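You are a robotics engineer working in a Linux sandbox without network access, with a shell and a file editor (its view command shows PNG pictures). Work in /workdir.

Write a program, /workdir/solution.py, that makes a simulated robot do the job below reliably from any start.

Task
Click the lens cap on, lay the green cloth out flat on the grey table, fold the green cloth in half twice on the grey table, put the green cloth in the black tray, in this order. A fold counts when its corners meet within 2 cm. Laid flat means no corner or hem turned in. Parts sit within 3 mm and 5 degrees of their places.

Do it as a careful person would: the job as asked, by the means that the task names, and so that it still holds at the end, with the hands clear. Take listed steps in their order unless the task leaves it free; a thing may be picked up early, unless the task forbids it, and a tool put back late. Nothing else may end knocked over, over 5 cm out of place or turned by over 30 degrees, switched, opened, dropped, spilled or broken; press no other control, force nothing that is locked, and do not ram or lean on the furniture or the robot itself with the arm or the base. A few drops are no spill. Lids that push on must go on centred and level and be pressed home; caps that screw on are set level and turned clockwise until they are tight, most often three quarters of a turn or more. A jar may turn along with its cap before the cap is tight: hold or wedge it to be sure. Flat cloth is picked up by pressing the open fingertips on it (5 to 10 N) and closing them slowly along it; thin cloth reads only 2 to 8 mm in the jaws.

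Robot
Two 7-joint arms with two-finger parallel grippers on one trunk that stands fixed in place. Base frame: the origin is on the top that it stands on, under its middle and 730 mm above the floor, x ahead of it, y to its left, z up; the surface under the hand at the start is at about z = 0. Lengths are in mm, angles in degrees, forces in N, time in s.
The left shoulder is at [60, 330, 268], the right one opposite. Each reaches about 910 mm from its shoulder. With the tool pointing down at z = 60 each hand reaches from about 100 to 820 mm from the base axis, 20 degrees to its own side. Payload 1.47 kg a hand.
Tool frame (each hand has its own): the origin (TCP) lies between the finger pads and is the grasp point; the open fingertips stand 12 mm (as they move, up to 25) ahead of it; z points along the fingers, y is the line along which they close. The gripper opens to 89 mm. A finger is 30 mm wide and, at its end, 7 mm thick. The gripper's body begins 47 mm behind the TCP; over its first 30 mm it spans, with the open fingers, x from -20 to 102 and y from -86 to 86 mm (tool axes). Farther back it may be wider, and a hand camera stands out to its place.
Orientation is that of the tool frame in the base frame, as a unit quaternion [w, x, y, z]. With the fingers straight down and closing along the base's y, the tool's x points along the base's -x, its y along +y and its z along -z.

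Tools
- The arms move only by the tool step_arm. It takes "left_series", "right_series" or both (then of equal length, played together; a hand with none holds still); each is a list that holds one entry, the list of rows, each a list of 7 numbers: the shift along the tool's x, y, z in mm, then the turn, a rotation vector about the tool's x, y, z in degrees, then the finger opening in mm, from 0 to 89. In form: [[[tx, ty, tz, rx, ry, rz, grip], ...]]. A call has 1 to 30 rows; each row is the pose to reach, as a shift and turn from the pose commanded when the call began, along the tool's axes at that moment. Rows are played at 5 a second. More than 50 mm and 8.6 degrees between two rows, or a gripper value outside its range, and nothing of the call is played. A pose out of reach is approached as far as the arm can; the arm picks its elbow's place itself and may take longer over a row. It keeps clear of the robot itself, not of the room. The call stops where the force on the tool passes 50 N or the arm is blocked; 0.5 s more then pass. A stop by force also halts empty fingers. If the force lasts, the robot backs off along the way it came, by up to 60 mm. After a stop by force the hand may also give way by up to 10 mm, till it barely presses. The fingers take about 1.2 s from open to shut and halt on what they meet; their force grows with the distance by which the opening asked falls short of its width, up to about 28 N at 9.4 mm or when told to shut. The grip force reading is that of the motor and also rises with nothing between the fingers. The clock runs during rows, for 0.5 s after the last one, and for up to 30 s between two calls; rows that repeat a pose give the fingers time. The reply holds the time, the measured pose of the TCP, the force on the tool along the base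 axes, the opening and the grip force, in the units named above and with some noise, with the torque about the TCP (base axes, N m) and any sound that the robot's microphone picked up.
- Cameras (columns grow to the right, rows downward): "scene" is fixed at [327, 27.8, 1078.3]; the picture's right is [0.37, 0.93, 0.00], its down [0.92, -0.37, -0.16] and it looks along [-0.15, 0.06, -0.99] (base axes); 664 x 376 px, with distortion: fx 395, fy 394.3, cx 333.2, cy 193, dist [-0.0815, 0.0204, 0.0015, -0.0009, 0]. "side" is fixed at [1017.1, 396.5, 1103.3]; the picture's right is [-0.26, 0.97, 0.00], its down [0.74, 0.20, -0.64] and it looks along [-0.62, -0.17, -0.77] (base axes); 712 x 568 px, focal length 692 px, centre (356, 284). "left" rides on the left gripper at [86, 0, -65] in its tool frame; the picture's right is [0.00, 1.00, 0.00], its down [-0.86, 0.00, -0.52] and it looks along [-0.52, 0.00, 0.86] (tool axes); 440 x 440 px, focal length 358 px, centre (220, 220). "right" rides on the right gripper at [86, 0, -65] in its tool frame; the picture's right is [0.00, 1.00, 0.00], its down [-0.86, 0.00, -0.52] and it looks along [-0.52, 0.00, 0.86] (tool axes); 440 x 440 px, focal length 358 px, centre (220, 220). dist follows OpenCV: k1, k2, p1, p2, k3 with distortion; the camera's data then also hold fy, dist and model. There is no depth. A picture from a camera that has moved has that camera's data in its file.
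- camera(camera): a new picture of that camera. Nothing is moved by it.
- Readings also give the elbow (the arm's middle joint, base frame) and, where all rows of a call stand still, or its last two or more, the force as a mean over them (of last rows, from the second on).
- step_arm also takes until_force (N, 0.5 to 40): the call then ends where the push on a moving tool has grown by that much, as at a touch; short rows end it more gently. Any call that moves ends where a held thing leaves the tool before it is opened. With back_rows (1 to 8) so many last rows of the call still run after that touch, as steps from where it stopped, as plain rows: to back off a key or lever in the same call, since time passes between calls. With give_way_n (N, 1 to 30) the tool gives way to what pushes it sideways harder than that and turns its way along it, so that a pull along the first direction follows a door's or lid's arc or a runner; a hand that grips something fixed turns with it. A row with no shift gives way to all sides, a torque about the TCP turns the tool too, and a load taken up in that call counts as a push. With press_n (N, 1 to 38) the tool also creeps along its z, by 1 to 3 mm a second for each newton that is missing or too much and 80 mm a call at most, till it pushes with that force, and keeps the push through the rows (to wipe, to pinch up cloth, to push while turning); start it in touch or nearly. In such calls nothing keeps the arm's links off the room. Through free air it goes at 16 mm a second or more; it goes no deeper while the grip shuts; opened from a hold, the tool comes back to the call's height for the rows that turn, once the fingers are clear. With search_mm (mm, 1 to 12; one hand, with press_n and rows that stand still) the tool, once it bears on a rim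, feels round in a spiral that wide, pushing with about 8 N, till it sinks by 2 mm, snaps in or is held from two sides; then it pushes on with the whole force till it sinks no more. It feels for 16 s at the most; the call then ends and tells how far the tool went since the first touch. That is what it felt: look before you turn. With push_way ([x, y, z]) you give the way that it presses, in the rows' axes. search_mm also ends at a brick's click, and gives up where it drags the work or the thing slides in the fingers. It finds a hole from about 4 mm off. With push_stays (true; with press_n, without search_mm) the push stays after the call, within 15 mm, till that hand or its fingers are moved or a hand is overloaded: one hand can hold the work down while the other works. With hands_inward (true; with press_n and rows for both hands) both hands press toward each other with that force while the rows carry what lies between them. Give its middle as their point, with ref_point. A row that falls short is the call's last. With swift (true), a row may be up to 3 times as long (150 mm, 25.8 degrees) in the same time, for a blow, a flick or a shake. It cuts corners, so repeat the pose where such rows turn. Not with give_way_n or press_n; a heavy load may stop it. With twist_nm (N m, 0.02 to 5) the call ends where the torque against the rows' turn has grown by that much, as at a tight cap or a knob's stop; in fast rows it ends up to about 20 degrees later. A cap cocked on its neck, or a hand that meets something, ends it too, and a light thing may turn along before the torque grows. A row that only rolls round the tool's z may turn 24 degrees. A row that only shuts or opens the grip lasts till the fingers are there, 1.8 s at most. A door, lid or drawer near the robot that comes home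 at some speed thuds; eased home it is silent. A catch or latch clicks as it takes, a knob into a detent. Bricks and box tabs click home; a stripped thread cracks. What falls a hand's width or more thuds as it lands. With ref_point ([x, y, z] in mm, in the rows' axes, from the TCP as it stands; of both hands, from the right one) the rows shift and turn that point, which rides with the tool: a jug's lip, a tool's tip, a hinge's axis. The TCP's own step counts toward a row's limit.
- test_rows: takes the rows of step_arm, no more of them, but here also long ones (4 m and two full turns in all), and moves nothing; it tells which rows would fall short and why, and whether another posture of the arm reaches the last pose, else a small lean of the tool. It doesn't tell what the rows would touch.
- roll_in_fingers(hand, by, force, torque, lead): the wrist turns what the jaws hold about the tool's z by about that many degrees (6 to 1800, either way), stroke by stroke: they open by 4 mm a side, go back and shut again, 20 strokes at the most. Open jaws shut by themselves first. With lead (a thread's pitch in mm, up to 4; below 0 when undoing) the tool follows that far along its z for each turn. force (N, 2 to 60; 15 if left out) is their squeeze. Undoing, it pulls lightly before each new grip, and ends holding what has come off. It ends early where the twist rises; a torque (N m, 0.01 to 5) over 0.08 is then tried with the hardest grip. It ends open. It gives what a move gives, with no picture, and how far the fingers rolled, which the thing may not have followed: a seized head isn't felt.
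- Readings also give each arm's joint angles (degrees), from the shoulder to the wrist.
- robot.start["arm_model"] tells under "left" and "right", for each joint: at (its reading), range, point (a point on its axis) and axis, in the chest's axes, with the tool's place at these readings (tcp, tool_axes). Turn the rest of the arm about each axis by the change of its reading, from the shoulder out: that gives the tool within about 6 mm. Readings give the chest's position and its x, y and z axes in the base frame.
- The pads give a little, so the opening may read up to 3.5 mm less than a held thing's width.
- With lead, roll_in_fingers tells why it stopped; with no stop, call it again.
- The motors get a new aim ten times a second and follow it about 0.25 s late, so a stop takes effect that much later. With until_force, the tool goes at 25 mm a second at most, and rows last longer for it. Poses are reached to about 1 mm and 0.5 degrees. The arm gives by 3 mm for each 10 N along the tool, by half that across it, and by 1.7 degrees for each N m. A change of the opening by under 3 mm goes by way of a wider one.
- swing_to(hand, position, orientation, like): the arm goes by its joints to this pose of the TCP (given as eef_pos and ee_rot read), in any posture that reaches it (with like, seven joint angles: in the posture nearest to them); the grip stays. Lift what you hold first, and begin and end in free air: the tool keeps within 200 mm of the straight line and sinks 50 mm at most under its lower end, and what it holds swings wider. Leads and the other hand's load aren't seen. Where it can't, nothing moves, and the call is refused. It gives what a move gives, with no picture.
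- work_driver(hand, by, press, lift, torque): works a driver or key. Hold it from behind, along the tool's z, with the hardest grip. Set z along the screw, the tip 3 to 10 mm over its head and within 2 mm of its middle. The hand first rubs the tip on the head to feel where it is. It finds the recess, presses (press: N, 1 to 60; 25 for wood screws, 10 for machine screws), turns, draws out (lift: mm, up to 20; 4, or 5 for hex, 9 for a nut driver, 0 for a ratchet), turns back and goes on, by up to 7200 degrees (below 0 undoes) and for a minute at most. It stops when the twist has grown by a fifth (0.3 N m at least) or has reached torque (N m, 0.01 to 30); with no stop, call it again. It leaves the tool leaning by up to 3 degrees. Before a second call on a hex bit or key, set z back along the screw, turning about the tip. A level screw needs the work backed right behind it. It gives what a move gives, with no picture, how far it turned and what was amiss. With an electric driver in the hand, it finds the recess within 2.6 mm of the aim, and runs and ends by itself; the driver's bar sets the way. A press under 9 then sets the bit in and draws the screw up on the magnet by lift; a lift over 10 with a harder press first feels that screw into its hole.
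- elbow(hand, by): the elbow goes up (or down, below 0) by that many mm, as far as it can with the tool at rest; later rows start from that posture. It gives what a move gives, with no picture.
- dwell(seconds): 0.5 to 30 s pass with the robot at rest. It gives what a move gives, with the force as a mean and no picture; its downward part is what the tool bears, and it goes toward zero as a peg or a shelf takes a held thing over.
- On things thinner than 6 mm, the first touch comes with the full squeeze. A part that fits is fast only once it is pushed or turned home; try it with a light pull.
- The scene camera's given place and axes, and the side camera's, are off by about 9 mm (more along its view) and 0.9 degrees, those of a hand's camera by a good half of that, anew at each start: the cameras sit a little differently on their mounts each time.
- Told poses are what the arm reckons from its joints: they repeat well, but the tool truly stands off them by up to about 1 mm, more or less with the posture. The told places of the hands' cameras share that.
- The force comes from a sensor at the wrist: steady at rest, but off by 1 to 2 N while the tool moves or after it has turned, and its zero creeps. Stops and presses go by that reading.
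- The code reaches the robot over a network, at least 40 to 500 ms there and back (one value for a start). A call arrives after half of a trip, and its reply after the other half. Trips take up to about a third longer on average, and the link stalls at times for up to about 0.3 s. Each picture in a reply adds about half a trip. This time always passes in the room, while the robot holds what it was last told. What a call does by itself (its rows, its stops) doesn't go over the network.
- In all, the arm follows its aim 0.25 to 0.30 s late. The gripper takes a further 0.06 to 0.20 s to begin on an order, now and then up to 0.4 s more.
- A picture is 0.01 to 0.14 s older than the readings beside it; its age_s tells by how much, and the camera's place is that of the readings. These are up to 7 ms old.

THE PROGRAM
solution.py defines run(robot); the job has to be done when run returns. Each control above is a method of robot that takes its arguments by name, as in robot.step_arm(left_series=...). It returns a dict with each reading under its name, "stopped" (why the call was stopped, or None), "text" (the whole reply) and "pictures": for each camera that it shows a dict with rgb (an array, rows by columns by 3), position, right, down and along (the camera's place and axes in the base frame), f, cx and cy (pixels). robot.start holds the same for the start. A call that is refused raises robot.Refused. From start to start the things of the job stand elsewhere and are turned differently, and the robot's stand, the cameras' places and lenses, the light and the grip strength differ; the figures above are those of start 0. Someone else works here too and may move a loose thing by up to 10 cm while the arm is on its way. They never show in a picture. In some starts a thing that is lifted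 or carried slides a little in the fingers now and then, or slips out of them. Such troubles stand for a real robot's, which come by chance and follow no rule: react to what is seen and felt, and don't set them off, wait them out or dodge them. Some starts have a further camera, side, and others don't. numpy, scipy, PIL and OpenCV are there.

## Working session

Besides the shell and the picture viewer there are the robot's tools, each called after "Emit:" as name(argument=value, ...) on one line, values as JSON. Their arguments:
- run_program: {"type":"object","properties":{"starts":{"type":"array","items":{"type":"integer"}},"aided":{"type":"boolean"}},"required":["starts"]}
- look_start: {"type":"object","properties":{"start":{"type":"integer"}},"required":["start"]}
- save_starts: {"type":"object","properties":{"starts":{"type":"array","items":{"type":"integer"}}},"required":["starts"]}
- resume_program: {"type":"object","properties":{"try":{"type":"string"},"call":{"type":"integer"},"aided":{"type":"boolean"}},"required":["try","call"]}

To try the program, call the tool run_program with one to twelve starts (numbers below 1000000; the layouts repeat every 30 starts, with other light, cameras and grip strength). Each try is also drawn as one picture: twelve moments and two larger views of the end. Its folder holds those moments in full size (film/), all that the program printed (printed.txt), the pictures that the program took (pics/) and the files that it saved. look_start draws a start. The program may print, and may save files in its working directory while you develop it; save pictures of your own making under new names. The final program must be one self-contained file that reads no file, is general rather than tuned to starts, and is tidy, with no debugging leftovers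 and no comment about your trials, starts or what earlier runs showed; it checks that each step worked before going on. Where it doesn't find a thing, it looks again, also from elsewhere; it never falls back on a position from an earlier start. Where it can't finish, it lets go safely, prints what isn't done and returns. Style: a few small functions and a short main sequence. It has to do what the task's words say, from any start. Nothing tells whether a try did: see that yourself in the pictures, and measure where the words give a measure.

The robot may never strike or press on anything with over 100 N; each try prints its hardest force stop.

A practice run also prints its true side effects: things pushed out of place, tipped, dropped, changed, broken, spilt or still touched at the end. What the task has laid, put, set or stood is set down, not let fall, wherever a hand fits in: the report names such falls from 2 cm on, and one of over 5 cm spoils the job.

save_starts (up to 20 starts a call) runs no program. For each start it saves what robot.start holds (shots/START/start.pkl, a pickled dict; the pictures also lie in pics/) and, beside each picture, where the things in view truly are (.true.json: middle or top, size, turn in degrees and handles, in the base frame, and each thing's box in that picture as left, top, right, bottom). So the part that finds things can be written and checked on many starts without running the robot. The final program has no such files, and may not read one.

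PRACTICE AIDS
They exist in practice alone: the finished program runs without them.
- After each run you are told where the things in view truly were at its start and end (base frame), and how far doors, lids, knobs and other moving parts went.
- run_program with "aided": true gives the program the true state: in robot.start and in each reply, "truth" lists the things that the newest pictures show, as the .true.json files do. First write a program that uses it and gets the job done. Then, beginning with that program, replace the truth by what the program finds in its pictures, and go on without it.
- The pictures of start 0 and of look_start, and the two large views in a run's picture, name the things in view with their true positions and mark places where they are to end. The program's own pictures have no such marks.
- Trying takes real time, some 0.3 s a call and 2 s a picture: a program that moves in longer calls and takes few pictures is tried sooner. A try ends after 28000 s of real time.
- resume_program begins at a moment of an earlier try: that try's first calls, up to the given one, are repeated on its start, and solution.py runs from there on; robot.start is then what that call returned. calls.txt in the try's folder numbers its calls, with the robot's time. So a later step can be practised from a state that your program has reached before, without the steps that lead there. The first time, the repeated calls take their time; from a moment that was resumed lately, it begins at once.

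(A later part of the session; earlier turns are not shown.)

```bash
cd /workdir && cat src/b_see.py src/c_room.py
```

```text
# ---------------------------------------------------------------- pictures

class View:
    """A picture with its geometry, put right by the error of the camera's mount."""

    def __init__(self, picture, frame, error):
        self.picture = picture
        self.rgb = np.asarray(picture["rgb"], np.float32)
        told = frame.apply([picture[key] for key in ("right", "down", "along")])
        self.place = frame.apply(picture["position"]) + error[:3] @ told
        self.axes = Rotation.from_rotvec(error[3:], degrees=True).as_matrix() @ told

    def project(self, points):
        local = (points - self.place) @ self.axes.T
        centre = np.array([self.picture["cx"], self.picture["cy"]]) - 0.5
        return centre + self.picture["f"] * local[..., :2] / np.maximum(local[..., 2:], 1.0)

    def colours(self, points):
        """The colours seen at a 2-d array of points; NaN outside the picture."""
        pixels = self.project(points).astype(np.float32)
        return cv2.remap(self.rgb, pixels[..., 0], pixels[..., 1], cv2.INTER_LINEAR, borderValue=(np.nan,) * 3)

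    def shades(self, points):
        """Log brightness at a 2-d array of points; NaN where the cloth hides them."""
        rgb = self.colours(points)
        return np.where(is_green(rgb), np.nan, np.log(rgb.mean(-1) + 15))


def is_green(rgb):
    red, green, blue = np.moveaxis(rgb, -1, 0)
    return (green > 1.3 * red + 3) & (green > 1.2 * blue + 3)


def largest_outline(mask):
    outlines, _ = cv2.findContours(mask.astype(np.uint8), cv2.RETR_EXTERNAL, cv2.CHAIN_APPROX_NONE)
    return max(outlines, key=cv2.contourArea)[:, 0] if outlines else None


def find_cap(view, near, within, arc=180):
    """The middle of the red cap's lower rim, from its silhouette; None if it is not that near.

    The silhouette is used as far as `arc` to both sides of its top, which is the near side of the rim.
    """
    red, green, blue = np.moveaxis(cv2.GaussianBlur(view.rgb, (0, 0), 0.7), -1, 0)
    excess = red - np.maximum(green, blue)
    labels, _ = ndimage.label((excess > 0.36 * red + 4) & (green < 1.3 * blue + 12))
    within_edge = excess > np.maximum(0.42 * ndimage.maximum_filter(excess, 7), 7)
    shell = np.concatenate([circle(radius, np.arange(0, 360, 4)) + (0, 0, z) for radius, z in CAP_PROFILE])
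    ways = unit(np.linspace(-arc, arc, 25) - 90)
    area = cv2.contourArea(cv2.convexHull(view.project(near + shell).astype(np.float32)))
    for label in 1 + np.flatnonzero(np.bincount(labels.ravel())[1:] > 0.3 * area):
        mask = ndimage.binary_dilation(labels == label, iterations=3) & within_edge
        extent = (largest_outline(mask) @ ways).max(0) + 0.3
        fit = optimize.least_squares(lambda p: (view.project(at(p, near[2]) + shell) @ ways).max(0) - extent,
                                     near[:2], loss="soft_l1", f_scale=0.7)
        whole = mask[1:-1, 1:-1].sum() == mask.sum()
        if whole and np.median(abs(fit.fun)) < 0.6 + 0.02 * area ** 0.5 and length(fit.x - near[:2]) < within:
            return at(fit.x, near[2])
    return None


def find_lens(view, room):
    """The foot of the lens, by its dark front rim with the lighter table all round; None if it is not in view."""
    feet = grid(view.place[:2] - 400, view.place[:2] + 400, 0, 2)
    table, top = view.shades(feet), view.shades(feet + (0, 0, LENS_HEIGHT))

    def around(shade, radius):
        steps = np.round(circle(radius / 2, np.arange(0, 360, 15))).astype(int)
        return np.array([np.roll(shade, (y, x), (0, 1)) for x, y, _ in steps])

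    beside = np.fmax(around(table, LENS_RADIUS + 7), around(top, LENS_RADIUS + 7))
    score = np.sort(np.nan_to_num(beside - around(top, LENS_RADIUS - 3.5)), 0)[1:4].mean(0)
    score[(room.margin(feet) < 10) | (room.off_tray(feet[..., :2]) < 10) | (length(feet) < 110)] = 0
    foot = feet.reshape(-1, 3)[score.argmax()]
    LOG('lens', foot.round(), score.max().round(2), score[length(feet - foot) > 50].max().round(2))
    return foot if score.max() > 0.28 else None


def find_ring(view, near, within):
    """The middle of the bright ring round the lens, from close by; None if it is not that near."""
    arc = circle(RING_RADIUS, bearing(view.place[:2] - near[:2]) + np.linspace(-62, 62, 49))

    def contrast(middles):
        below, on, above = (view.shades(middles[:, None] + arc + (0, 0, z)) for z in (-3.5, 0, 3.5))
        return np.nan_to_num(on - np.maximum(below, above)).mean(1)

    def off_ring(middle, rays):
        return length(view.place + rays * (middle[2] - view.place[2]) / rays[:, 2:] - middle) - RING_RADIUS

    middles = grid(near[:2] - within, near[:2] + within, RING_HEIGHT).reshape(-1, 3)
    middle = middles[np.argmax(contrast(middles))]
    across = np.outer(np.linspace(-4, 4, 41), (0, 0, 1))
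    for _ in range(6):
        shade = np.nan_to_num(view.colours(middle + arc[:, None] + across).mean(-1))
        weight = np.maximum(shade - (shade.max(1) + shade.min(1))[:, None] / 2, 1e-6)
        crest = middle + arc + weight @ across / weight.sum(1)[:, None]
        middle = optimize.least_squares(off_ring, middle, args=(crest - view.place,), loss="cauchy", f_scale=0.3).x
    return middle if contrast(middle[None])[0] > 0.4 and abs(middle[2] - RING_HEIGHT) < 16 else None


def find_tray(view, near):
    """(x, y, yaw) of the dark rectangle of the tray's rim."""
    ends = np.array([(1, 1), (-1, 1), (-1, -1), (1, -1)])
    rim = np.concatenate([np.linspace(a, b, 20)[2:-2] for a, b in zip(ends, np.roll(ends, -1, 0))])

    def best_fit(middle, within, yaws, band):
        middles = grid(middle - within, middle + within, TRAY_HEIGHT, within / 20).reshape(-1, 1, 3)
        out, dark = (np.array([view.shades(middles + (rim * TRAY / 2 + step * np.trunc(rim)) @ axes(yaw) @ np.eye(2, 3))
                               for yaw in yaws]) for step in (band, -band))
        scores = np.clip(np.nan_to_num(out - dark), -0.3, 1.2).mean(-1)
        row, column = np.unravel_index(scores.argmax(), scores.shape)
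        return at(middles[column, 0], wrap(yaws[row], 180)), scores.max()

    tray, _ = best_fit(near[:2], 200, np.arange(-90, 90, 6), 12)
    tray, score = best_fit(tray[:2], 40, tray[2] + np.r_[-6:7, 84:97], 3)
    LOG('tray', tray.round(1), round(score, 2))
    require(score > 0.2, "the tray is not in sight")
    return tray


def find_table(views, middle):
    """(yaw, y of the edge, x of the end) of the table's corner, which is greyer than the floor."""
    points = grid(middle - 340, middle + 340, 0, 4)
    rgb = np.array([view.colours(points) for view in views])
    tint = np.log(rgb + 5) @ (-0.5, 1, -0.5)
    usable = (rgb.mean(-1) > 0.45 * np.nanmedian(rgb)) & (abs(tint) < 0.2) & (length(points[..., :2] - middle) < 340)
    places = np.broadcast_to(points[..., :2], usable.shape + (2,))[usable] - middle
    tint = np.clip(tint[usable] - np.percentile(tint[usable], 30), 0, 0.06)
    angles, steps = np.arange(0, 360, 0.5), []
    for angle in angles:
        bins = ((places @ unit(angle) + 340) / 2).astype(int)
        profile = np.bincount(bins, tint, 340) / (np.bincount(bins, None, 340) + 20)
        steps.append(ndimage.gaussian_filter1d(profile, 2, order=1))
    best, offsets = np.max(steps, 1), 2 * np.argmax(steps, 1) - 339 + middle @ unit(angles)
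    end = np.argmax(np.minimum(best, np.roll(best, 180)) + 0.5 * (best + np.roll(best, 180)))
    return angles[end], 4 - offsets[end - 180], offsets[end] - 4


class Cloth:
    """The cloth's outline on the table, as one overview shows it."""

    def __init__(self, view, height=2.0):
        self.origin = np.round(view.place[:2]) - 380
        image = view.colours(grid(self.origin, self.origin + 760, height))
        self.image = image  # DEV
        mask = ndimage.binary_opening(is_green(cv2.GaussianBlur(image, (0, 0), 0.8)))
        pixels = largest_outline(ndimage.binary_closing(mask, iterations=2))
        require(pixels is not None and cv2.contourArea(pixels) > 4000, "the cloth is not in sight")
        if cv2.contourArea(pixels, oriented=True) < 0:
            pixels = pixels[::-1].copy()
        self.mask = cv2.fillPoly(np.zeros(mask.shape, np.float32), [pixels], 1.0)
        self.outline = pixels + self.origin         # runs anticlockwise
        self.middle = np.argwhere(self.mask).mean(0)[::-1] + self.origin
        self.spread = self.mask.sum() / CLOTH ** 2
        roughness = self.roughness(np.nan_to_num(np.log(image[..., 1] + 5)))
        bends = {int(np.argmin(length(pixels - bend))) for bend in cv2.approxPolyDP(pixels, 4, True)[:, 0]}
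        # For each bend of the outline: how much it looks like one of the cloth's own corners, 0 to 1.
        self.bends = {k: self.squareness(k) / (1 + (roughness[pixels[k, 1], pixels[k, 0]] / 0.022) ** 2)
                      for k in bends}

    def roughness(self, shade):
        """How much the shading varies round each point, as it does over creases."""
        core = ndimage.binary_erosion(self.mask, iterations=4).astype(np.float32)

        def blur(values, sigma):
            return cv2.GaussianBlur(values * core, (0, 0), sigma) / (cv2.GaussianBlur(core, (0, 0), sigma) + 1e-6)

        return blur(np.hypot(*np.gradient(blur(shade, 2))), 22)

    def squareness(self, index):
        """1 where the outline makes a crisp right angle, falling to 0 for other shapes."""
        arms, misfit = np.roll(self.outline, -index, 0) - self.outline[index], 0.0
        for reach, usual, tolerance in ((14, 100, 24), (45, 94, 16), (70, 93, 35)):
            far = arms[length(arms) >= min(reach, length(arms).max())]
            misfit += (((bearing(far[-1]) - bearing(far[0])) % 360 - usual) / tolerance) ** 2
        return np.exp(-misfit)

    def cover(self, points):
        return ndimage.map_coordinates(self.mask, np.moveaxis(points - self.origin, -1, 0)[::-1], order=1)

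    def stretch(self, first, last):
        """The outline from one index on to another."""
        return np.roll(self.outline, -first, 0)[:(last - first) % len(self.outline) + 1]

    def quadrangle(self):
        """Corners of the four straight sides that fit the outline best, anticlockwise."""
        corners = cv2.boxPoints(cv2.minAreaRect(self.outline.astype(np.float32))).astype(float)
        for _ in range(3):
            sides = np.roll(corners, -1, 0) - corners
            offsets = self.outline[:, None] - corners
            share = (offsets * sides).sum(-1) / length(sides) ** 2
            nearest = np.argmin(length(offsets - np.clip(share, 0, 1)[..., None] * sides), 1)
            lines = []
            for k in range(4):
                points = self.outline[(nearest == k) & (abs(share[:, k] - 0.5) < 0.46)]
                if len(points) < 10:
                    return corners
                dx, dy, x, y = cv2.fitLine(points.astype(np.float32), cv2.DIST_HUBER, 0, 0.01, 0.01).ravel()
                lines.append([dy, -dx, dx * y - dy * x])
            meets = np.cross(np.roll(lines, 1, 0), lines)
            if abs(meets[:, 2]).min() < 0.5:
                return corners
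            corners = meets[:, :2] / meets[:, 2:]
        return corners

    def is_rectangle(self, short, long, slack):
        """Whether the outline is a rectangle with sides in those ranges, to within `slack`."""
        corners = self.quadrangle()
        sides = np.sort(length(np.roll(corners, -1, 0) - corners))
        cut_off = length(self.outline[:, None] - corners).min(0).max()
        stray = max(abs(cv2.pointPolygonTest(corners.astype(np.float32), point.tolist(), True))
                    for point in self.outline)
        LOG('rect', sides.round().astype(int).tolist(), round(cut_off), round(stray))
        return (short[0] < sides[0] and sides[1] < short[1] and long[0] < sides[2] and sides[3] < long[1]
                and max(cut_off, stray) < slack)

    def side(self, way):
        """The ends, anticlockwise, of the side that faces along `way`."""
        corners = self.quadrangle()
        sides = corners - np.roll(corners, 1, 0)
        k = np.argmax(sides @ unit(way + 90) / length(sides))
        return corners[[k - 1, k]]

    def side_middles(self, way):
        return self.side(way).mean(0), self.side(way + 180).mean(0)


# ---------------------------------------------------------------- the table and what stands on it

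class Room:
    """What is known of the table and the things on it."""

    def __init__(self, edge, end, tray):
        self.edge, self.end = edge, end     # y of the long edge, x of the end
        self.tray = self.tray_home = tray
        self.lens = None

    def margin(self, points):
        """How far points lie inside the table's edge and end."""
        return np.minimum(points[..., 1] - self.edge, self.end - points[..., 0])

    def off_tray(self, points):
        return outside(points - self.tray[:2], TRAY, self.tray[2])

    def off_lens(self, middles, size, yaw=0.0):
        """How far rectangles with those middles keep off the lens."""
        return outside(self.lens[:2] - middles, size, yaw) - LENS_RADIUS

    def free_patch(self, width, depth=CLOTH, hands=0.0):
        """The middle of a patch of that size clear of the tray and the edges and, wider by `hands`, of the lens."""
        middles = grid((self.end - 400, self.edge), (self.end, self.edge + 300), 0, 3)[..., :2].reshape(-1, 2)
        clear = np.min([self.margin(middles + (width / 2, -depth / 2)),
                        (self.off_lens(middles, (width + hands, depth + 40)) - 10) / 2,
                        middles[:, 0] - width / 2 - (self.tray[0] + TRAY[0] / 2) - 15], 0)
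        handy = length(middles - (self.end - 200, self.edge + depth / 2))
        return middles[np.argmax(np.minimum(clear, 10) - 0.02 * handy)]


def lookouts(rig):
    """Overviews from one place after another in front of the left arm."""
    for turn, radius in ((10, 280), (-40, 280), (35, 300), (-20, 430), (-75, 300), (-10, 240)):
        heading = rig.ahead + turn
        rig.swing(LEFT, viewpoint(at(rig.shoulder[LEFT] + radius * unit(heading), 0), OVERHEAD, heading, -8))
        yield rig.look()


def first_found(views, find, what):
    for view in views:
        try:
            found = find(view)
        except Setback:
            continue
        if found is not None:
            return found
    raise Setback(f"{what} is nowhere to be seen")


def mount_error(frame, *marks):
    """The error of the camera's mount that makes views agree. Each mark is a list of (view, place seen)."""
    def misfit(guess):
        rays = [View(view.picture, frame, guess[:6]).project(at(place, seen[2])) - view.project(seen)
                for place, sightings in zip(guess[6:].reshape(-1, 2), marks) for view, seen in sightings]
        return np.r_[guess[:6] / MOUNT_PLAY, np.ravel(rays) / 0.3]

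    fit = optimize.least_squares(misfit, np.r_[np.zeros(6), np.ravel([sightings[0][1][:2] for sightings in marks])])
    LOG('mount', fit.x.round(2), (0.3 * fit.fun[6:]).round(1))
    require(abs(fit.fun).max() < 6, "the views don't agree")
    return fit.x[:6]


def explore(rig):
    """Look round: find the cloth, the table's corner beside it and the tray, and calibrate the camera."""
    rig.use_frame(0.0)
    rig.camera_error = np.zeros(6)
    rig.swing(RIGHT, rig.rest)
    further = lookouts(rig)
    around = [next(further), next(further)]
    middle = first_found(chain(around[::-1], further), Cloth, "the cloth").middle
    above = []
    for turn in (-80, -15, 55):
        rig.go(LEFT, viewpoint(at(middle, 0), OVERHEAD, rig.facing(middle) + turn))
        above.append(rig.look())
    caps = ((view, find_cap(view, at(view.place, 0), 700)) for view in around + above)
    marks = [(view, at(Cloth(view).middle, 2)) for view in above], [pair for pair in caps if pair[1] is not None]
    rig.camera_error = mount_error(rig.frame, *filter(None, marks))
    yaw, edge, end = find_table([rig.view(view.picture) for view in above], middle)
    LOG('table', yaw, round(edge), round(end))
    rig.use_frame(yaw)
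    view = rig.view(above[1].picture)
    room = Room(edge, end, find_tray(view, view.place))
    require(min(room.margin(np.array([room.tray[:2], *rig.shoulder.values()]))) > 0, "the table's edges are unclear")
    return room


def overview(rig, room, wide=False):
    """Look down on the end of the table, if `wide` as far as the parked tray, with the right hand out of the way."""
    back, height = (325, OVERHEAD + 60) if wide else (225, OVERHEAD - 60)
    rig.rise(150)
    rig.swing(RIGHT, rig.rest)
    rig.swing(LEFT, viewpoint(np.array([room.end - back, room.edge + 150, 0]), height, -90))
    if rig.grip[LEFT] < 70:
        rig.go(LEFT, Pose(grip=OPEN))
    view = rig.look()
    cap = find_cap(view, at(room.lens, SEAT), 150)
    if cap is not None:
        room.lens = cap
    return view


def slide_tray(rig, room, route):
    """Take the tray by its near wall and slide it through the places (x, y, yaw) of the route."""
    def on_wall(tray, height=36.0):
        return Pose(at(tray[:2] + (-30, -TRAY[1] / 2 + 1) @ axes(tray[2]), height), aim(tray[2]))

    require(rig.go(RIGHT, on_wall(room.tray, 130)._replace(grip=30), on_wall(room.tray, 62))
            and rig.go(RIGHT, on_wall(room.tray), until_force=8), "the fingers don't get down to the tray's wall")
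    rig.go(RIGHT, Pose(grip=SHUT))
    require(rig.holds(RIGHT), "the fingers missed the tray's wall")
    rig.go(RIGHT, *map(on_wall, route), step=25)
    rig.go(RIGHT, Pose(grip=24))
    room.tray = find_tray(overview(rig, room, wide=True), route[-1])
    require(length(room.tray[:2] - route[-1][:2]) < 20 and abs(room.tray[2] - route[-1][2]) < 8,
            "the tray didn't come along")


def tray_lane(room):
    """The y along which the tray passes the lens."""
    return np.clip(room.lens[1] - TRAY[1] / 2 - LENS_RADIUS - 20, room.edge + 40, room.edge + 90)


def park_tray(rig, room):
    """Slide the tray out of the way, unless it is there; gives an overview."""
    view = overview(rig, room, wide=True)
    x, y, yaw = room.tray = find_tray(view, room.tray)
    stop, lane = room.end - 535, tray_lane(room)
    if abs(x - stop) < 22 and abs(y - lane) < 30 and abs(yaw) < 9:
        return view
    slide_tray(rig, room, np.array([(x, lane, yaw / 2), (max(x - 60, stop), lane, 0), (stop, lane, 0)]))
    return rig.look()


def return_tray(rig, room):
    room.tray = find_tray(overview(rig, room, wide=True), room.tray)
    (x, _, yaw), lane = room.tray_home, tray_lane(room)
    slide_tray(rig, room, np.array([(x - 60, lane, 0), (x, lane, yaw / 2), room.tray_home]))
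```

```bash
cd /workdir && cat src/d_cap.py src/f_main.py
```

```text
# ---------------------------------------------------------------- the lens cap

def go_round(rig, pose):
    """Take the left hand to a pose in an arc round its shoulder."""
    shoulder = rig.shoulder[LEFT]
    ends = [(length(place[:2] - shoulder), rig.facing(place), place[2], t)
            for t, place in enumerate((rig.place(LEFT), pose.place))]
    turn = Slerp([0, 1], Rotation.concatenate([rig.turn(LEFT), pose.turn]))
    require(rig.go(LEFT, *(Pose(at(shoulder + radius * unit(angle), height), turn(t), pose.grip)
                           for radius, angle, height, t in np.linspace(*ends, 7)[1:])), "the left hand is held up")


def close_look(rig, target):
    go_round(rig, viewpoint(target, 200, rig.facing(target), -52))
    return rig.look()


def on_cap(foot, heading, lean):
    """The pose that has a cap, standing at `foot`, between the fingertips."""
    turn = aim(heading, lean)
    return Pose(foot + at(-8 * unit(heading), 9) - turn.apply([0, 0, 21.5]), turn)


def raised(pose, by):
    return pose._replace(place=pose.place + (0, 0, by))


def locate_lens(rig, room):
    def find(view):
        foot = find_lens(view, room)
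        return None if foot is None else find_ring(close_look(rig, at(foot, RING_HEIGHT)), foot, 25)

    return first_found(lookouts(rig), find, "the lens")


def locate_cap(rig):
    def find(view):
        foot = find_cap(view, at(view.place, 0), 700)
        return None if foot is None else find_cap(close_look(rig, at(foot, 16)), foot, 25)

    return first_found(lookouts(rig), find, "the cap")


def cap_grasp(rig, room, cap, lean):
    """The grasp of the cap that leaves the hand the most room."""
    def room_for_hand(heading):
        fingers_and_camera = cap[:2] + [(0, -46), (0, 46), (110, 0)] @ axes(heading)
        return min(room.off_lens(cap[:2] + 45 * unit(heading), (140, 140), heading),
                   np.clip(room.off_tray(fingers_and_camera).min() - 10, -10, 20)) - abs(heading - rig.facing(cap)) / 4

    for heading in sorted(rig.facing(cap) + np.arange(-75, 76, 15), key=room_for_hand, reverse=True):
        grasp = on_cap(cap, heading, lean)._replace(grip=74)
        if rig.can_go(LEFT, grasp):
            return grasp
    raise Setback("the cap is out of reach")


def grip_cap(rig, room, cap, grasp):
    """Close the fingers on the cap; gives its place in the camera's frame, seen while it still lies level."""
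    require(find_cap(rig.look(), cap, 12) is not None, "the cap has been moved")
    rig.go(LEFT, raised(grasp, 22), step=25)
    require(rig.go(LEFT, grasp, until_force=4), "the fingers met something")
    rig.go(LEFT, Pose(grip=40))
    view = rig.look()
    cap = find_cap(view, at(cap, room.lens[2] - RING_HEIGHT), 16, arc=55)
    require(cap is not None and abs(rig.gap(LEFT) - 54.5) < 2.5, "the cap is not in the fingers")
    return view.axes @ (cap - view.place)


def centre_cap(rig, room, held):
    """Bring the held cap just over the lens."""
    for tolerance in (0.7, 0.7, 1.0, 1.0, 1.5, 2.0):
        view = rig.look()
        cap, ring = view.place + held @ view.axes, find_ring(view, room.lens, 20)
        require(ring is not None, "the lens is not where it was")
        ring += (ring - view.place) * (room.lens[2] - ring[2]) / (ring[2] - view.place[2])
        offset = ring + (0, 0, SEAT - RING_HEIGHT + 11) - cap
        seen = find_cap(view, cap, 20, arc=55)  # DEV
        LOG('centre', offset.round(1), None if seen is None else (seen - cap).round(1), SPY.T.get('lens cap', {}).get('tilt'))
        if length(offset[:2]) < tolerance and offset[2] > -3:
            return require(find_cap(view, cap, 2.8, arc=55) is not None, "the cap has shifted in the fingers")
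        rig.go(LEFT, Pose(rig.place(LEFT) + offset * (1 - 0.3 / max(length(offset[:2]), 1))), least=2)
    raise Setback("the cap won't line up with the lens")


def press_down(rig, *forces):
    """Press straight down with one force after another, until something clicks."""
    for force in forces:
        rig.go(LEFT, Pose(), least=5, push_way=rig.turn(LEFT).inv().apply([0, 0, -1]).tolist(), press_n=force)
        if "heard: snap" in rig.state["text"]:
            return


def release_cap(rig, clear):
    rig.go(LEFT, Pose(), Pose(grip=74), least=2)
    rig.rise(clear, [LEFT])


def put_cap_back(rig, grasp):
    above = raised(grasp, HOVER)._replace(grip=None)
    if rig.holds(LEFT) and rig.place(LEFT)[2] > HOVER:
        rig.rise(above.place[2], [LEFT])
        go_round(rig, above)
        rig.go(LEFT, Pose(grasp.place - (0, 0, 3)), until_force=5)
    release_cap(rig, above.place[2])


def is_capped(rig, room):
    view = close_look(rig, at(room.lens, RING_HEIGHT))
    ring = find_ring(view, room.lens, 20)
    LOG('capped', ring is not None and find_cap(view, ring + (0, 0, SEAT - RING_HEIGHT), 40, arc=55), ring, SPY.T.get('lens cap'), SPY.T.get('camera lens'))
    return ring is not None and find_cap(view, ring + (0, 0, SEAT - RING_HEIGHT), 3.5, arc=55) is not None


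def cap_lens(rig, room):
    """Set the cap on the lens, let it go and click it home with the fingertips."""
    room.lens, cap = locate_lens(rig, room), locate_cap(rig)
    nearest = length(np.array([cap[:2], room.lens[:2]]) - rig.shoulder[LEFT]).min()
    lean = np.interp(nearest, (100, 170), (-35, -25))       # the wrist needs the room
    grasp, over_lens = cap_grasp(rig, room, cap, lean), on_cap(at(room.lens, HOVER), rig.facing(room.lens), lean)
    clear = over_lens.place[2]
    go_round(rig, raised(grasp, HOVER))
    try:
        held = grip_cap(rig, room, cap, grasp)
        rig.rise(clear, [LEFT])
        go_round(rig, over_lens)
        centre_cap(rig, room, held)
        press_down(rig, 6, 10)
        seated = Pose(rig.place(LEFT), rig.turn(LEFT), 74)
        release_cap(rig, clear + 8)
        rig.go(LEFT, Pose(grip=SHUT))
        press_down(rig, 6, 22, 36)
        rig.rise(clear + 25, [LEFT])
        if not is_capped(rig, room):
            go_round(rig, raised(seated, 25))
            rig.go(LEFT, seated, until_force=4)
            rig.go(LEFT, Pose(grip=40))
            raise Setback("the cap didn't click")
    except Setback:
        put_cap_back(rig, grasp)
        raise


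# ---------------------------------------------------------------- the job

def persist(tries, step, rig, *arguments, recover=None):
    """Do a step, and after a setback do it again."""
    for remaining in range(tries - 1, -1, -1):
        try:
            return step(rig, *arguments)
        except Setback as setback:
            if not remaining:
                raise
            print("Trying again:", setback)
            if recover:
                recover(rig, *arguments)


def fold_and_put_away(rig, room):
    put_in_tray(rig, room, fold_twice(rig, room, spread_cloth(rig, room)))


def let_go(rig):
    """Lower what the hands hold until it rests, open them and lift them clear."""
    for hand in filter(rig.holds, HANDS):
        rig.go(hand, Pose(at(rig.place(hand), 30)), until_force=5)
        rig.go(hand, Pose(grip=rig.gap(hand) + 25))
    rig.rise(170)


def run(robot):
    rig = Rig(robot)
    to_do = ["click the cap on", "spread the cloth, fold it and put it in the tray", "slide the tray back"]
    try:
        room = persist(3, explore, rig)
        persist(8, cap_lens, rig, room)
        to_do.pop(0)
        persist(TRIES, fold_and_put_away, rig, room, recover=set_down)
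        to_do.pop(0)
        persist(3, return_tray, rig, room, recover=set_down)
    except Setback as setback:
        print(f"Gave up, as {setback}. Not done: {'; '.join(to_do)}.")
        let_go(rig)
```

```bash
cd /workdir && cat mk.sh && cat src/a_rig.py && cat src/dev.py
```

```text
#!/usr/bin/env bash
# mk.sh "ROUNDS=9; ..."  : practice build
cat src/[a-f]_*.py src/dev.py > solution.py
echo >> solution.py; echo "ROUNDS=9; TRIES=1; PEEKS=True; CLOTH_TOO=True; TMAX=480" >> solution.py; echo "$1" >> solution.py
python3 -c "import solution"
"""Cap the lens, then spread the green cloth, fold it twice and put it in the tray.

The tray takes up the part of the table that both hands reach, so it is slid aside for the
work on the cloth and slid back at the end. Everything is seen with the left hand's camera.

Places are in the table frame: the base frame turned about z until x runs along the table's
long edge, toward the end with the tray. Lengths are in mm, angles in degrees.
"""
from collections import namedtuple
from itertools import chain, combinations, permutations

import cv2
import numpy as np
from scipy import ndimage, optimize
from scipy.spatial.transform import Rotation, Slerp

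LEFT, RIGHT = HANDS = ("left", "right")
SIDE = {LEFT: 1, RIGHT: -1}
OPEN, SHUT = 89.0, 0.0
TIP = 24.5                                      # shut fingertips ahead of the TCP
CAMERA_PLACE = np.array([86.0, 0.0, -65.0])     # in the tool frame
MOUNT_PLAY = np.array([4, 4, 8, 0.4, 0.4, 0.4])  # usual shift and turn of the camera on its mount
OVERHEAD = 600.0                                # height of the camera for an overview
REACH = 705.0                                   # from the shoulder, with the tool upright
CLOTH = 312.0                                   # side of the square cloth
NIP = 32.0                                      # opening with which cloth is pinched up
FLAP = 24.0                                     # how far a hem juts over the table's edge to be gripped
SCOOP = 26.0                                    # lean of the fingers that go under it
TRAY, TRAY_HEIGHT, TRAY_FLOOR = np.array([274.0, 234.0]), 30.0, 4.0
CAP_PROFILE = ((26.5, 0), (27.5, 2), (27.5, 14), (26.5, 16))        # (radius, height)
LENS_RADIUS, LENS_HEIGHT = 28.0, 54.0
RING_RADIUS, RING_HEIGHT = 27.2, 46.0           # the bright ring round the lens
SEAT = 52.0                                     # height of the cap's rim when it is home
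HOVER = 70.0                                    # and when it is carried

Pose = namedtuple("Pose", "place turn grip", defaults=(None, None, None))


class Setback(Exception):
    """A step did not work out."""


def require(condition, otherwise):
    if not condition:
        raise Setback(otherwise)


# ---------------------------------------------------------------- geometry

def unit(angle):
    return np.array([np.cos(np.radians(angle)), np.sin(np.radians(angle))])


def axes(angle):
    return np.array([unit(angle), unit(angle + 90)])


def bearing(vector):
    return np.degrees(np.arctan2(vector[1], vector[0]))


def length(vectors):
    return np.linalg.norm(vectors, axis=-1)


def wrap(angle, period=360.0):
    return (angle + period / 2) % period - period / 2


def at(point, height):
    return np.array([point[0], point[1], height], float)


def grid(low, high, height=0.0, pitch=1.0):
    """Points of a level plane, as an array indexed [y, x]."""
    x, y = np.meshgrid(np.arange(low[0], high[0], pitch), np.arange(low[1], high[1], pitch))
    return np.stack([x, y, np.full(x.shape, height)], -1)


def circle(radius, angles):
    return np.c_[radius * unit(angles).T, np.zeros(len(angles))]


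def outside(offsets, size, yaw=0.0):
    """How far offsets from a rectangle's middle lie outside it; below zero within it."""
    beyond = abs(offsets @ axes(yaw).T) - np.divide(size, 2)
    return length(np.maximum(beyond, 0)) + np.minimum(beyond.max(-1), 0)


def aim(heading, lean=0.0):
    """Tool pointing down, its camera on the side `heading`, the fingers swung that way by `lean`."""
    return Rotation.from_euler("ZYX", [heading, -lean, 180], degrees=True)


def viewpoint(target, distance, heading, slant=0.0):
    """The pose that shows `target` clear of the fingers, the line of sight swung by `slant` to `heading`."""
    turn = aim(heading, 19 + slant)
    return Pose(target - aim(heading, slant).apply([0, 0, distance]) - turn.apply(CAMERA_PLACE), turn)


# ---------------------------------------------------------------- the robot

class Rig:
    """The robot and its newest readings, in the table frame."""

    def __init__(self, robot):
        self.robot = robot
        self.state = dict(robot.start)
        self.grip = {hand: min(OPEN, self.gap(hand)) for hand in HANDS}
        self.camera_error = np.zeros(6)         # shift and turn of the camera on its mount
        self.use_frame(0.0)

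    def use_frame(self, yaw):
        self.frame = Rotation.from_euler("z", -yaw, degrees=True)
        self.ahead = wrap(-yaw)
        self.shoulder = {hand: self.frame.apply([60, SIDE[hand] * 330, 0])[:2] for hand in HANDS}
        self.rest = Pose(at(self.shoulder[RIGHT] + 330 * unit(self.ahead), 300), aim(self.ahead))

    def call(self, tool, **arguments):
        try:
            reply = getattr(self.robot, tool)(**arguments)
        except self.robot.Refused as refusal:
            raise Setback(f"{tool} was refused: {refusal}") from refusal
        self.state.update(reply)
        return reply

    def place(self, hand):
        return self.frame.apply(self.state[hand + "_eef_pos"])

    def turn(self, hand):
        return self.frame * Rotation.from_quat(np.roll(self.state[hand + "_ee_rot"], -1))

    def gap(self, hand):
        return self.state[hand + "_finger_gap"]

    def holds(self, hand):
        return self.gap(hand) > (0.6 if self.grip[hand] == SHUT else self.grip[hand] + 8)

    def facing(self, point):
        return self.ahead + wrap(bearing(point[:2] - self.shoulder[LEFT]) - self.ahead)

    def view(self, picture):
        return View(picture, self.frame, self.camera_error)

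    def look(self):
        return self.view(self.call("camera", camera=LEFT)["pictures"][LEFT])

    def series(self, waypoints):
        """The rows for waypoints, each of which gives a Pose by hand."""
        series = {}
        for hand in waypoints[0]:
            place, back = self.place(hand), self.turn(hand).inv()
            series[hand + "_series"] = [[
                np.r_[back.apply(pose.place - place), (back * pose.turn).as_rotvec(degrees=True),
                      np.clip(pose.grip, SHUT, OPEN)].tolist() for pose in (poses[hand] for poses in waypoints)]]
        return series

    def sample(self, waypoints, step, least):
        """Cut the ways between waypoints into steps. What a Pose leaves out stays as it was."""
        last = {hand: Pose(self.place(hand), self.turn(hand), self.grip[hand]) for hand in waypoints[0]}
        for poses in waypoints:
            goal = {hand: Pose(*(old if new is None else new for old, new in zip(last[hand], poses[hand])))
                    for hand in poses}
            shift = {hand: goal[hand].place - last[hand].place for hand in poses}
            spin = {hand: (last[hand].turn.inv() * goal[hand].turn).as_rotvec() for hand in poses}
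            count = np.ceil(max(max(least, length(shift[hand]) / step, np.degrees(length(spin[hand])) / 7.8)
                                for hand in poses))
            for t in np.arange(1, count + 1) / count:
                yield {hand: Pose(last[hand].place + t * shift[hand],
                                  last[hand].turn * Rotation.from_rotvec(t * spin[hand]),
                                  (1 - t) * last[hand].grip + t * goal[hand].grip) for hand in poses}
            last = goal

    def move(self, *waypoints, step=45.0, least=1, **options):
        """Take the hands through the waypoints together; tells whether they arrived."""
        while True:
            steps = list(self.sample(waypoints, step, least))
            steps, waypoints, step, least = steps[:30], steps[30:], 49.0, 1
            stopped = self.call("step_arm", **self.series(steps), **options)["stopped"]
            self.grip.update({hand: pose.grip for hand, pose in steps[-1].items()})
            if stopped or not waypoints:
                return not stopped and all(length(self.place(hand) - pose.place) < 8
                                           for hand, pose in steps[-1].items())

    def go(self, hand, *poses, **options):
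        return self.move(*({hand: pose} for pose in poses), **options)

    def can_go(self, hand, *poses):
        return "fall short" not in self.call("test_rows", **self.series([{hand: pose} for pose in poses]))["text"]

    def rise(self, height=130.0, hands=HANDS):
        low = {hand: Pose(at(self.place(hand), height)) for hand in hands if self.place(hand)[2] < height - 5}
        if low:
            self.move(low)

    def swing(self, hand, pose):
        """Go to a pose in free air, if possible by the joints, ending elbow up with the wrist mid-range."""
        back = self.frame.inv()
        facing = wrap(bearing(pose.place[:2] - self.shoulder[hand]) - self.ahead)
        if length(self.place(hand) - pose.place) < 3:
            return
        try:
            self.call("swing_to", hand=hand, position=back.apply(pose.place).tolist(),
                      orientation=np.roll((back * pose.turn).as_quat(), 1).tolist(),
                      like=[float(-SIDE[hand] * facing), -20.0, 0.0, 120.0, 0.0, 80.0, 0.0])
        except Setback:
            require(self.go(hand, pose), f"the {hand} hand is held up")



# ======== practice wrapper
import builtins, pickle, time, traceback
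def LOG(*a):
    with open('log.txt','a') as f: builtins.print('#',*a,file=f)
def _w(s):
    with open('log.txt','a') as f: f.write(s+'\n')
print=LOG
_F=Rotation.from_euler('z',-45,degrees=True)
class Spy:
    def __init__(s,r):
        s.r=r; s.start=r.start; s.Refused=r.Refused; s.T={}; s.n=0; s.t0=time.time(); s.see(r.start); s.pic=None
        global SPY; SPY=s
    def see(s,rep):
        for x in rep.get('truth') or []: s.T[x['name']]=x
    def own(s):
        t=s.T.get('green cloth')
        return (_F.apply(t['own_corners']).round().astype(int).tolist(),t['lies_open'],t['top_z']) if t else None
    def __getattr__(s,name):
        def f(**kw):
            try: rep=getattr(s.r,name)(**kw)
            except s.r.Refused as e:
                _w(f'REFUSED {name} {e}'); raise
            s.n+=1; s.see(rep)
            opt={k:v for k,v in kw.items() if not k.endswith('series') and k not in('position','orientation','like','push_way')}
            hs=[h for h in HANDS if h+'_series' in kw or kw.get('hand')==h]
            if name=='camera':
                s.pic=rep['pictures'][kw['camera']]; _w(f"{s.n} cam {kw['camera']}")
                p=dict(s.pic); p['rgb']=cv2.imencode('.png',np.asarray(p['rgb']))[1]
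                pickle.dump((p,dict(s.T),{k:v for k,v in s.last.items() if k not in('pictures','truth','text')}),open(f"p{s.n:03d}_{kw['camera']}.pkl",'wb'))
            elif name!='test_rows':
                s.last=rep
                for h in hs: _w(f"{s.n} [{time.time()-s.t0:.0f}s t={rep['t']}] {h} {_F.apply(rep[h+'_eef_pos']).round(1).tolist()} F {_F.apply(rep[h+'_wrist_force']).round(1).tolist()} T {_F.apply(rep[h+'_ft_torque']).round(2).tolist()} gap {rep[h+'_finger_gap']} {rep[h+'_finger_force']} q {np.round(rep[h+'_joint angles']).astype(int).tolist()} E {_F.apply(rep[h+'_elbow']).round().astype(int).tolist()} {opt or ''}")
            e=[l for l in rep['text'].split('\n') if not l.startswith(('left_','right_','chest','t:','left joints allow','right joints allow','taken','stops so far','hardest press'))]
            if e: _w(f'{s.n}  >> '+' | '.join(e).replace("the force on the tool changed by as much as was asked; the commanded pose now lies on the row's line, as far along as the tool got","felt"))
            return rep
        return f
def DEBUG(cloth,hold,tag):
    o=SPY.own()
    im=np.nan_to_num(cloth.image)[...,::-1].astype(np.uint8).copy()
    P=lambda p: tuple(np.round(np.array(p[:2])-cloth.origin).astype(int).tolist())
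    if hold:
        for h,p in hold.poses(0).items():
            c=(p.place+p.turn.apply([0,0,TIP]))[:2]
            A=axes(bearing(p.turn.apply([1,0,0])))
            for k in(-hold.opening/2-3,hold.opening/2+3): cv2.line(im,P(c+(-15,k)@A),P(c+(15,k)@A),(255,0,0) if h==LEFT else (0,0,255),3)
    d=''
    if o:
        for c in o[0]: cv2.circle(im,P(c),6,(0,255,255),1)
        c=np.array(o[0],float)
        if tag.startswith(('fold','tray')): d=np.sort([length(c[i]-c[j]) for i in range(4) for j in range(i)]).round().astype(int).tolist()
    im=im[::-1][100:620].copy()
    cv2.putText(im,f'{SPY.n} {tag} {cloth.spread:.2f}',(60,im.shape[0]-12),0,1.2,(0,255,255),2)
    cv2.imwrite(f'd{SPY.n:03d}.jpg',im)
    _w(f'CLOTH {SPY.n} t={SPY.last["t"]:.0f} {tag} sp {cloth.spread:.2f} | {o} {d}')
def PEEK(rig,tag):
    if SPY.T and PEEKS:
        rig.call('camera',camera='side' if 'side' in SPY.start['pictures'] else 'scene'); c=np.array(SPY.own()[0]); _w(f'PEEK {SPY.n} {tag} {SPY.own()} max {length(c[:,None]-c).max():.0f}')
def CHECK(ok,why):
    if not ok: LOG('CHECK FAILS',why)
_run=run
def run(robot):
    global VARIANT,NIP
    s=Spy(robot); s.last=robot.start; VARIANT=int(abs(robot.start['right_eef_pos'][2])*10)
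    try: _run(s)
    except Exception: LOG('CRASH',traceback.format_exc())
```

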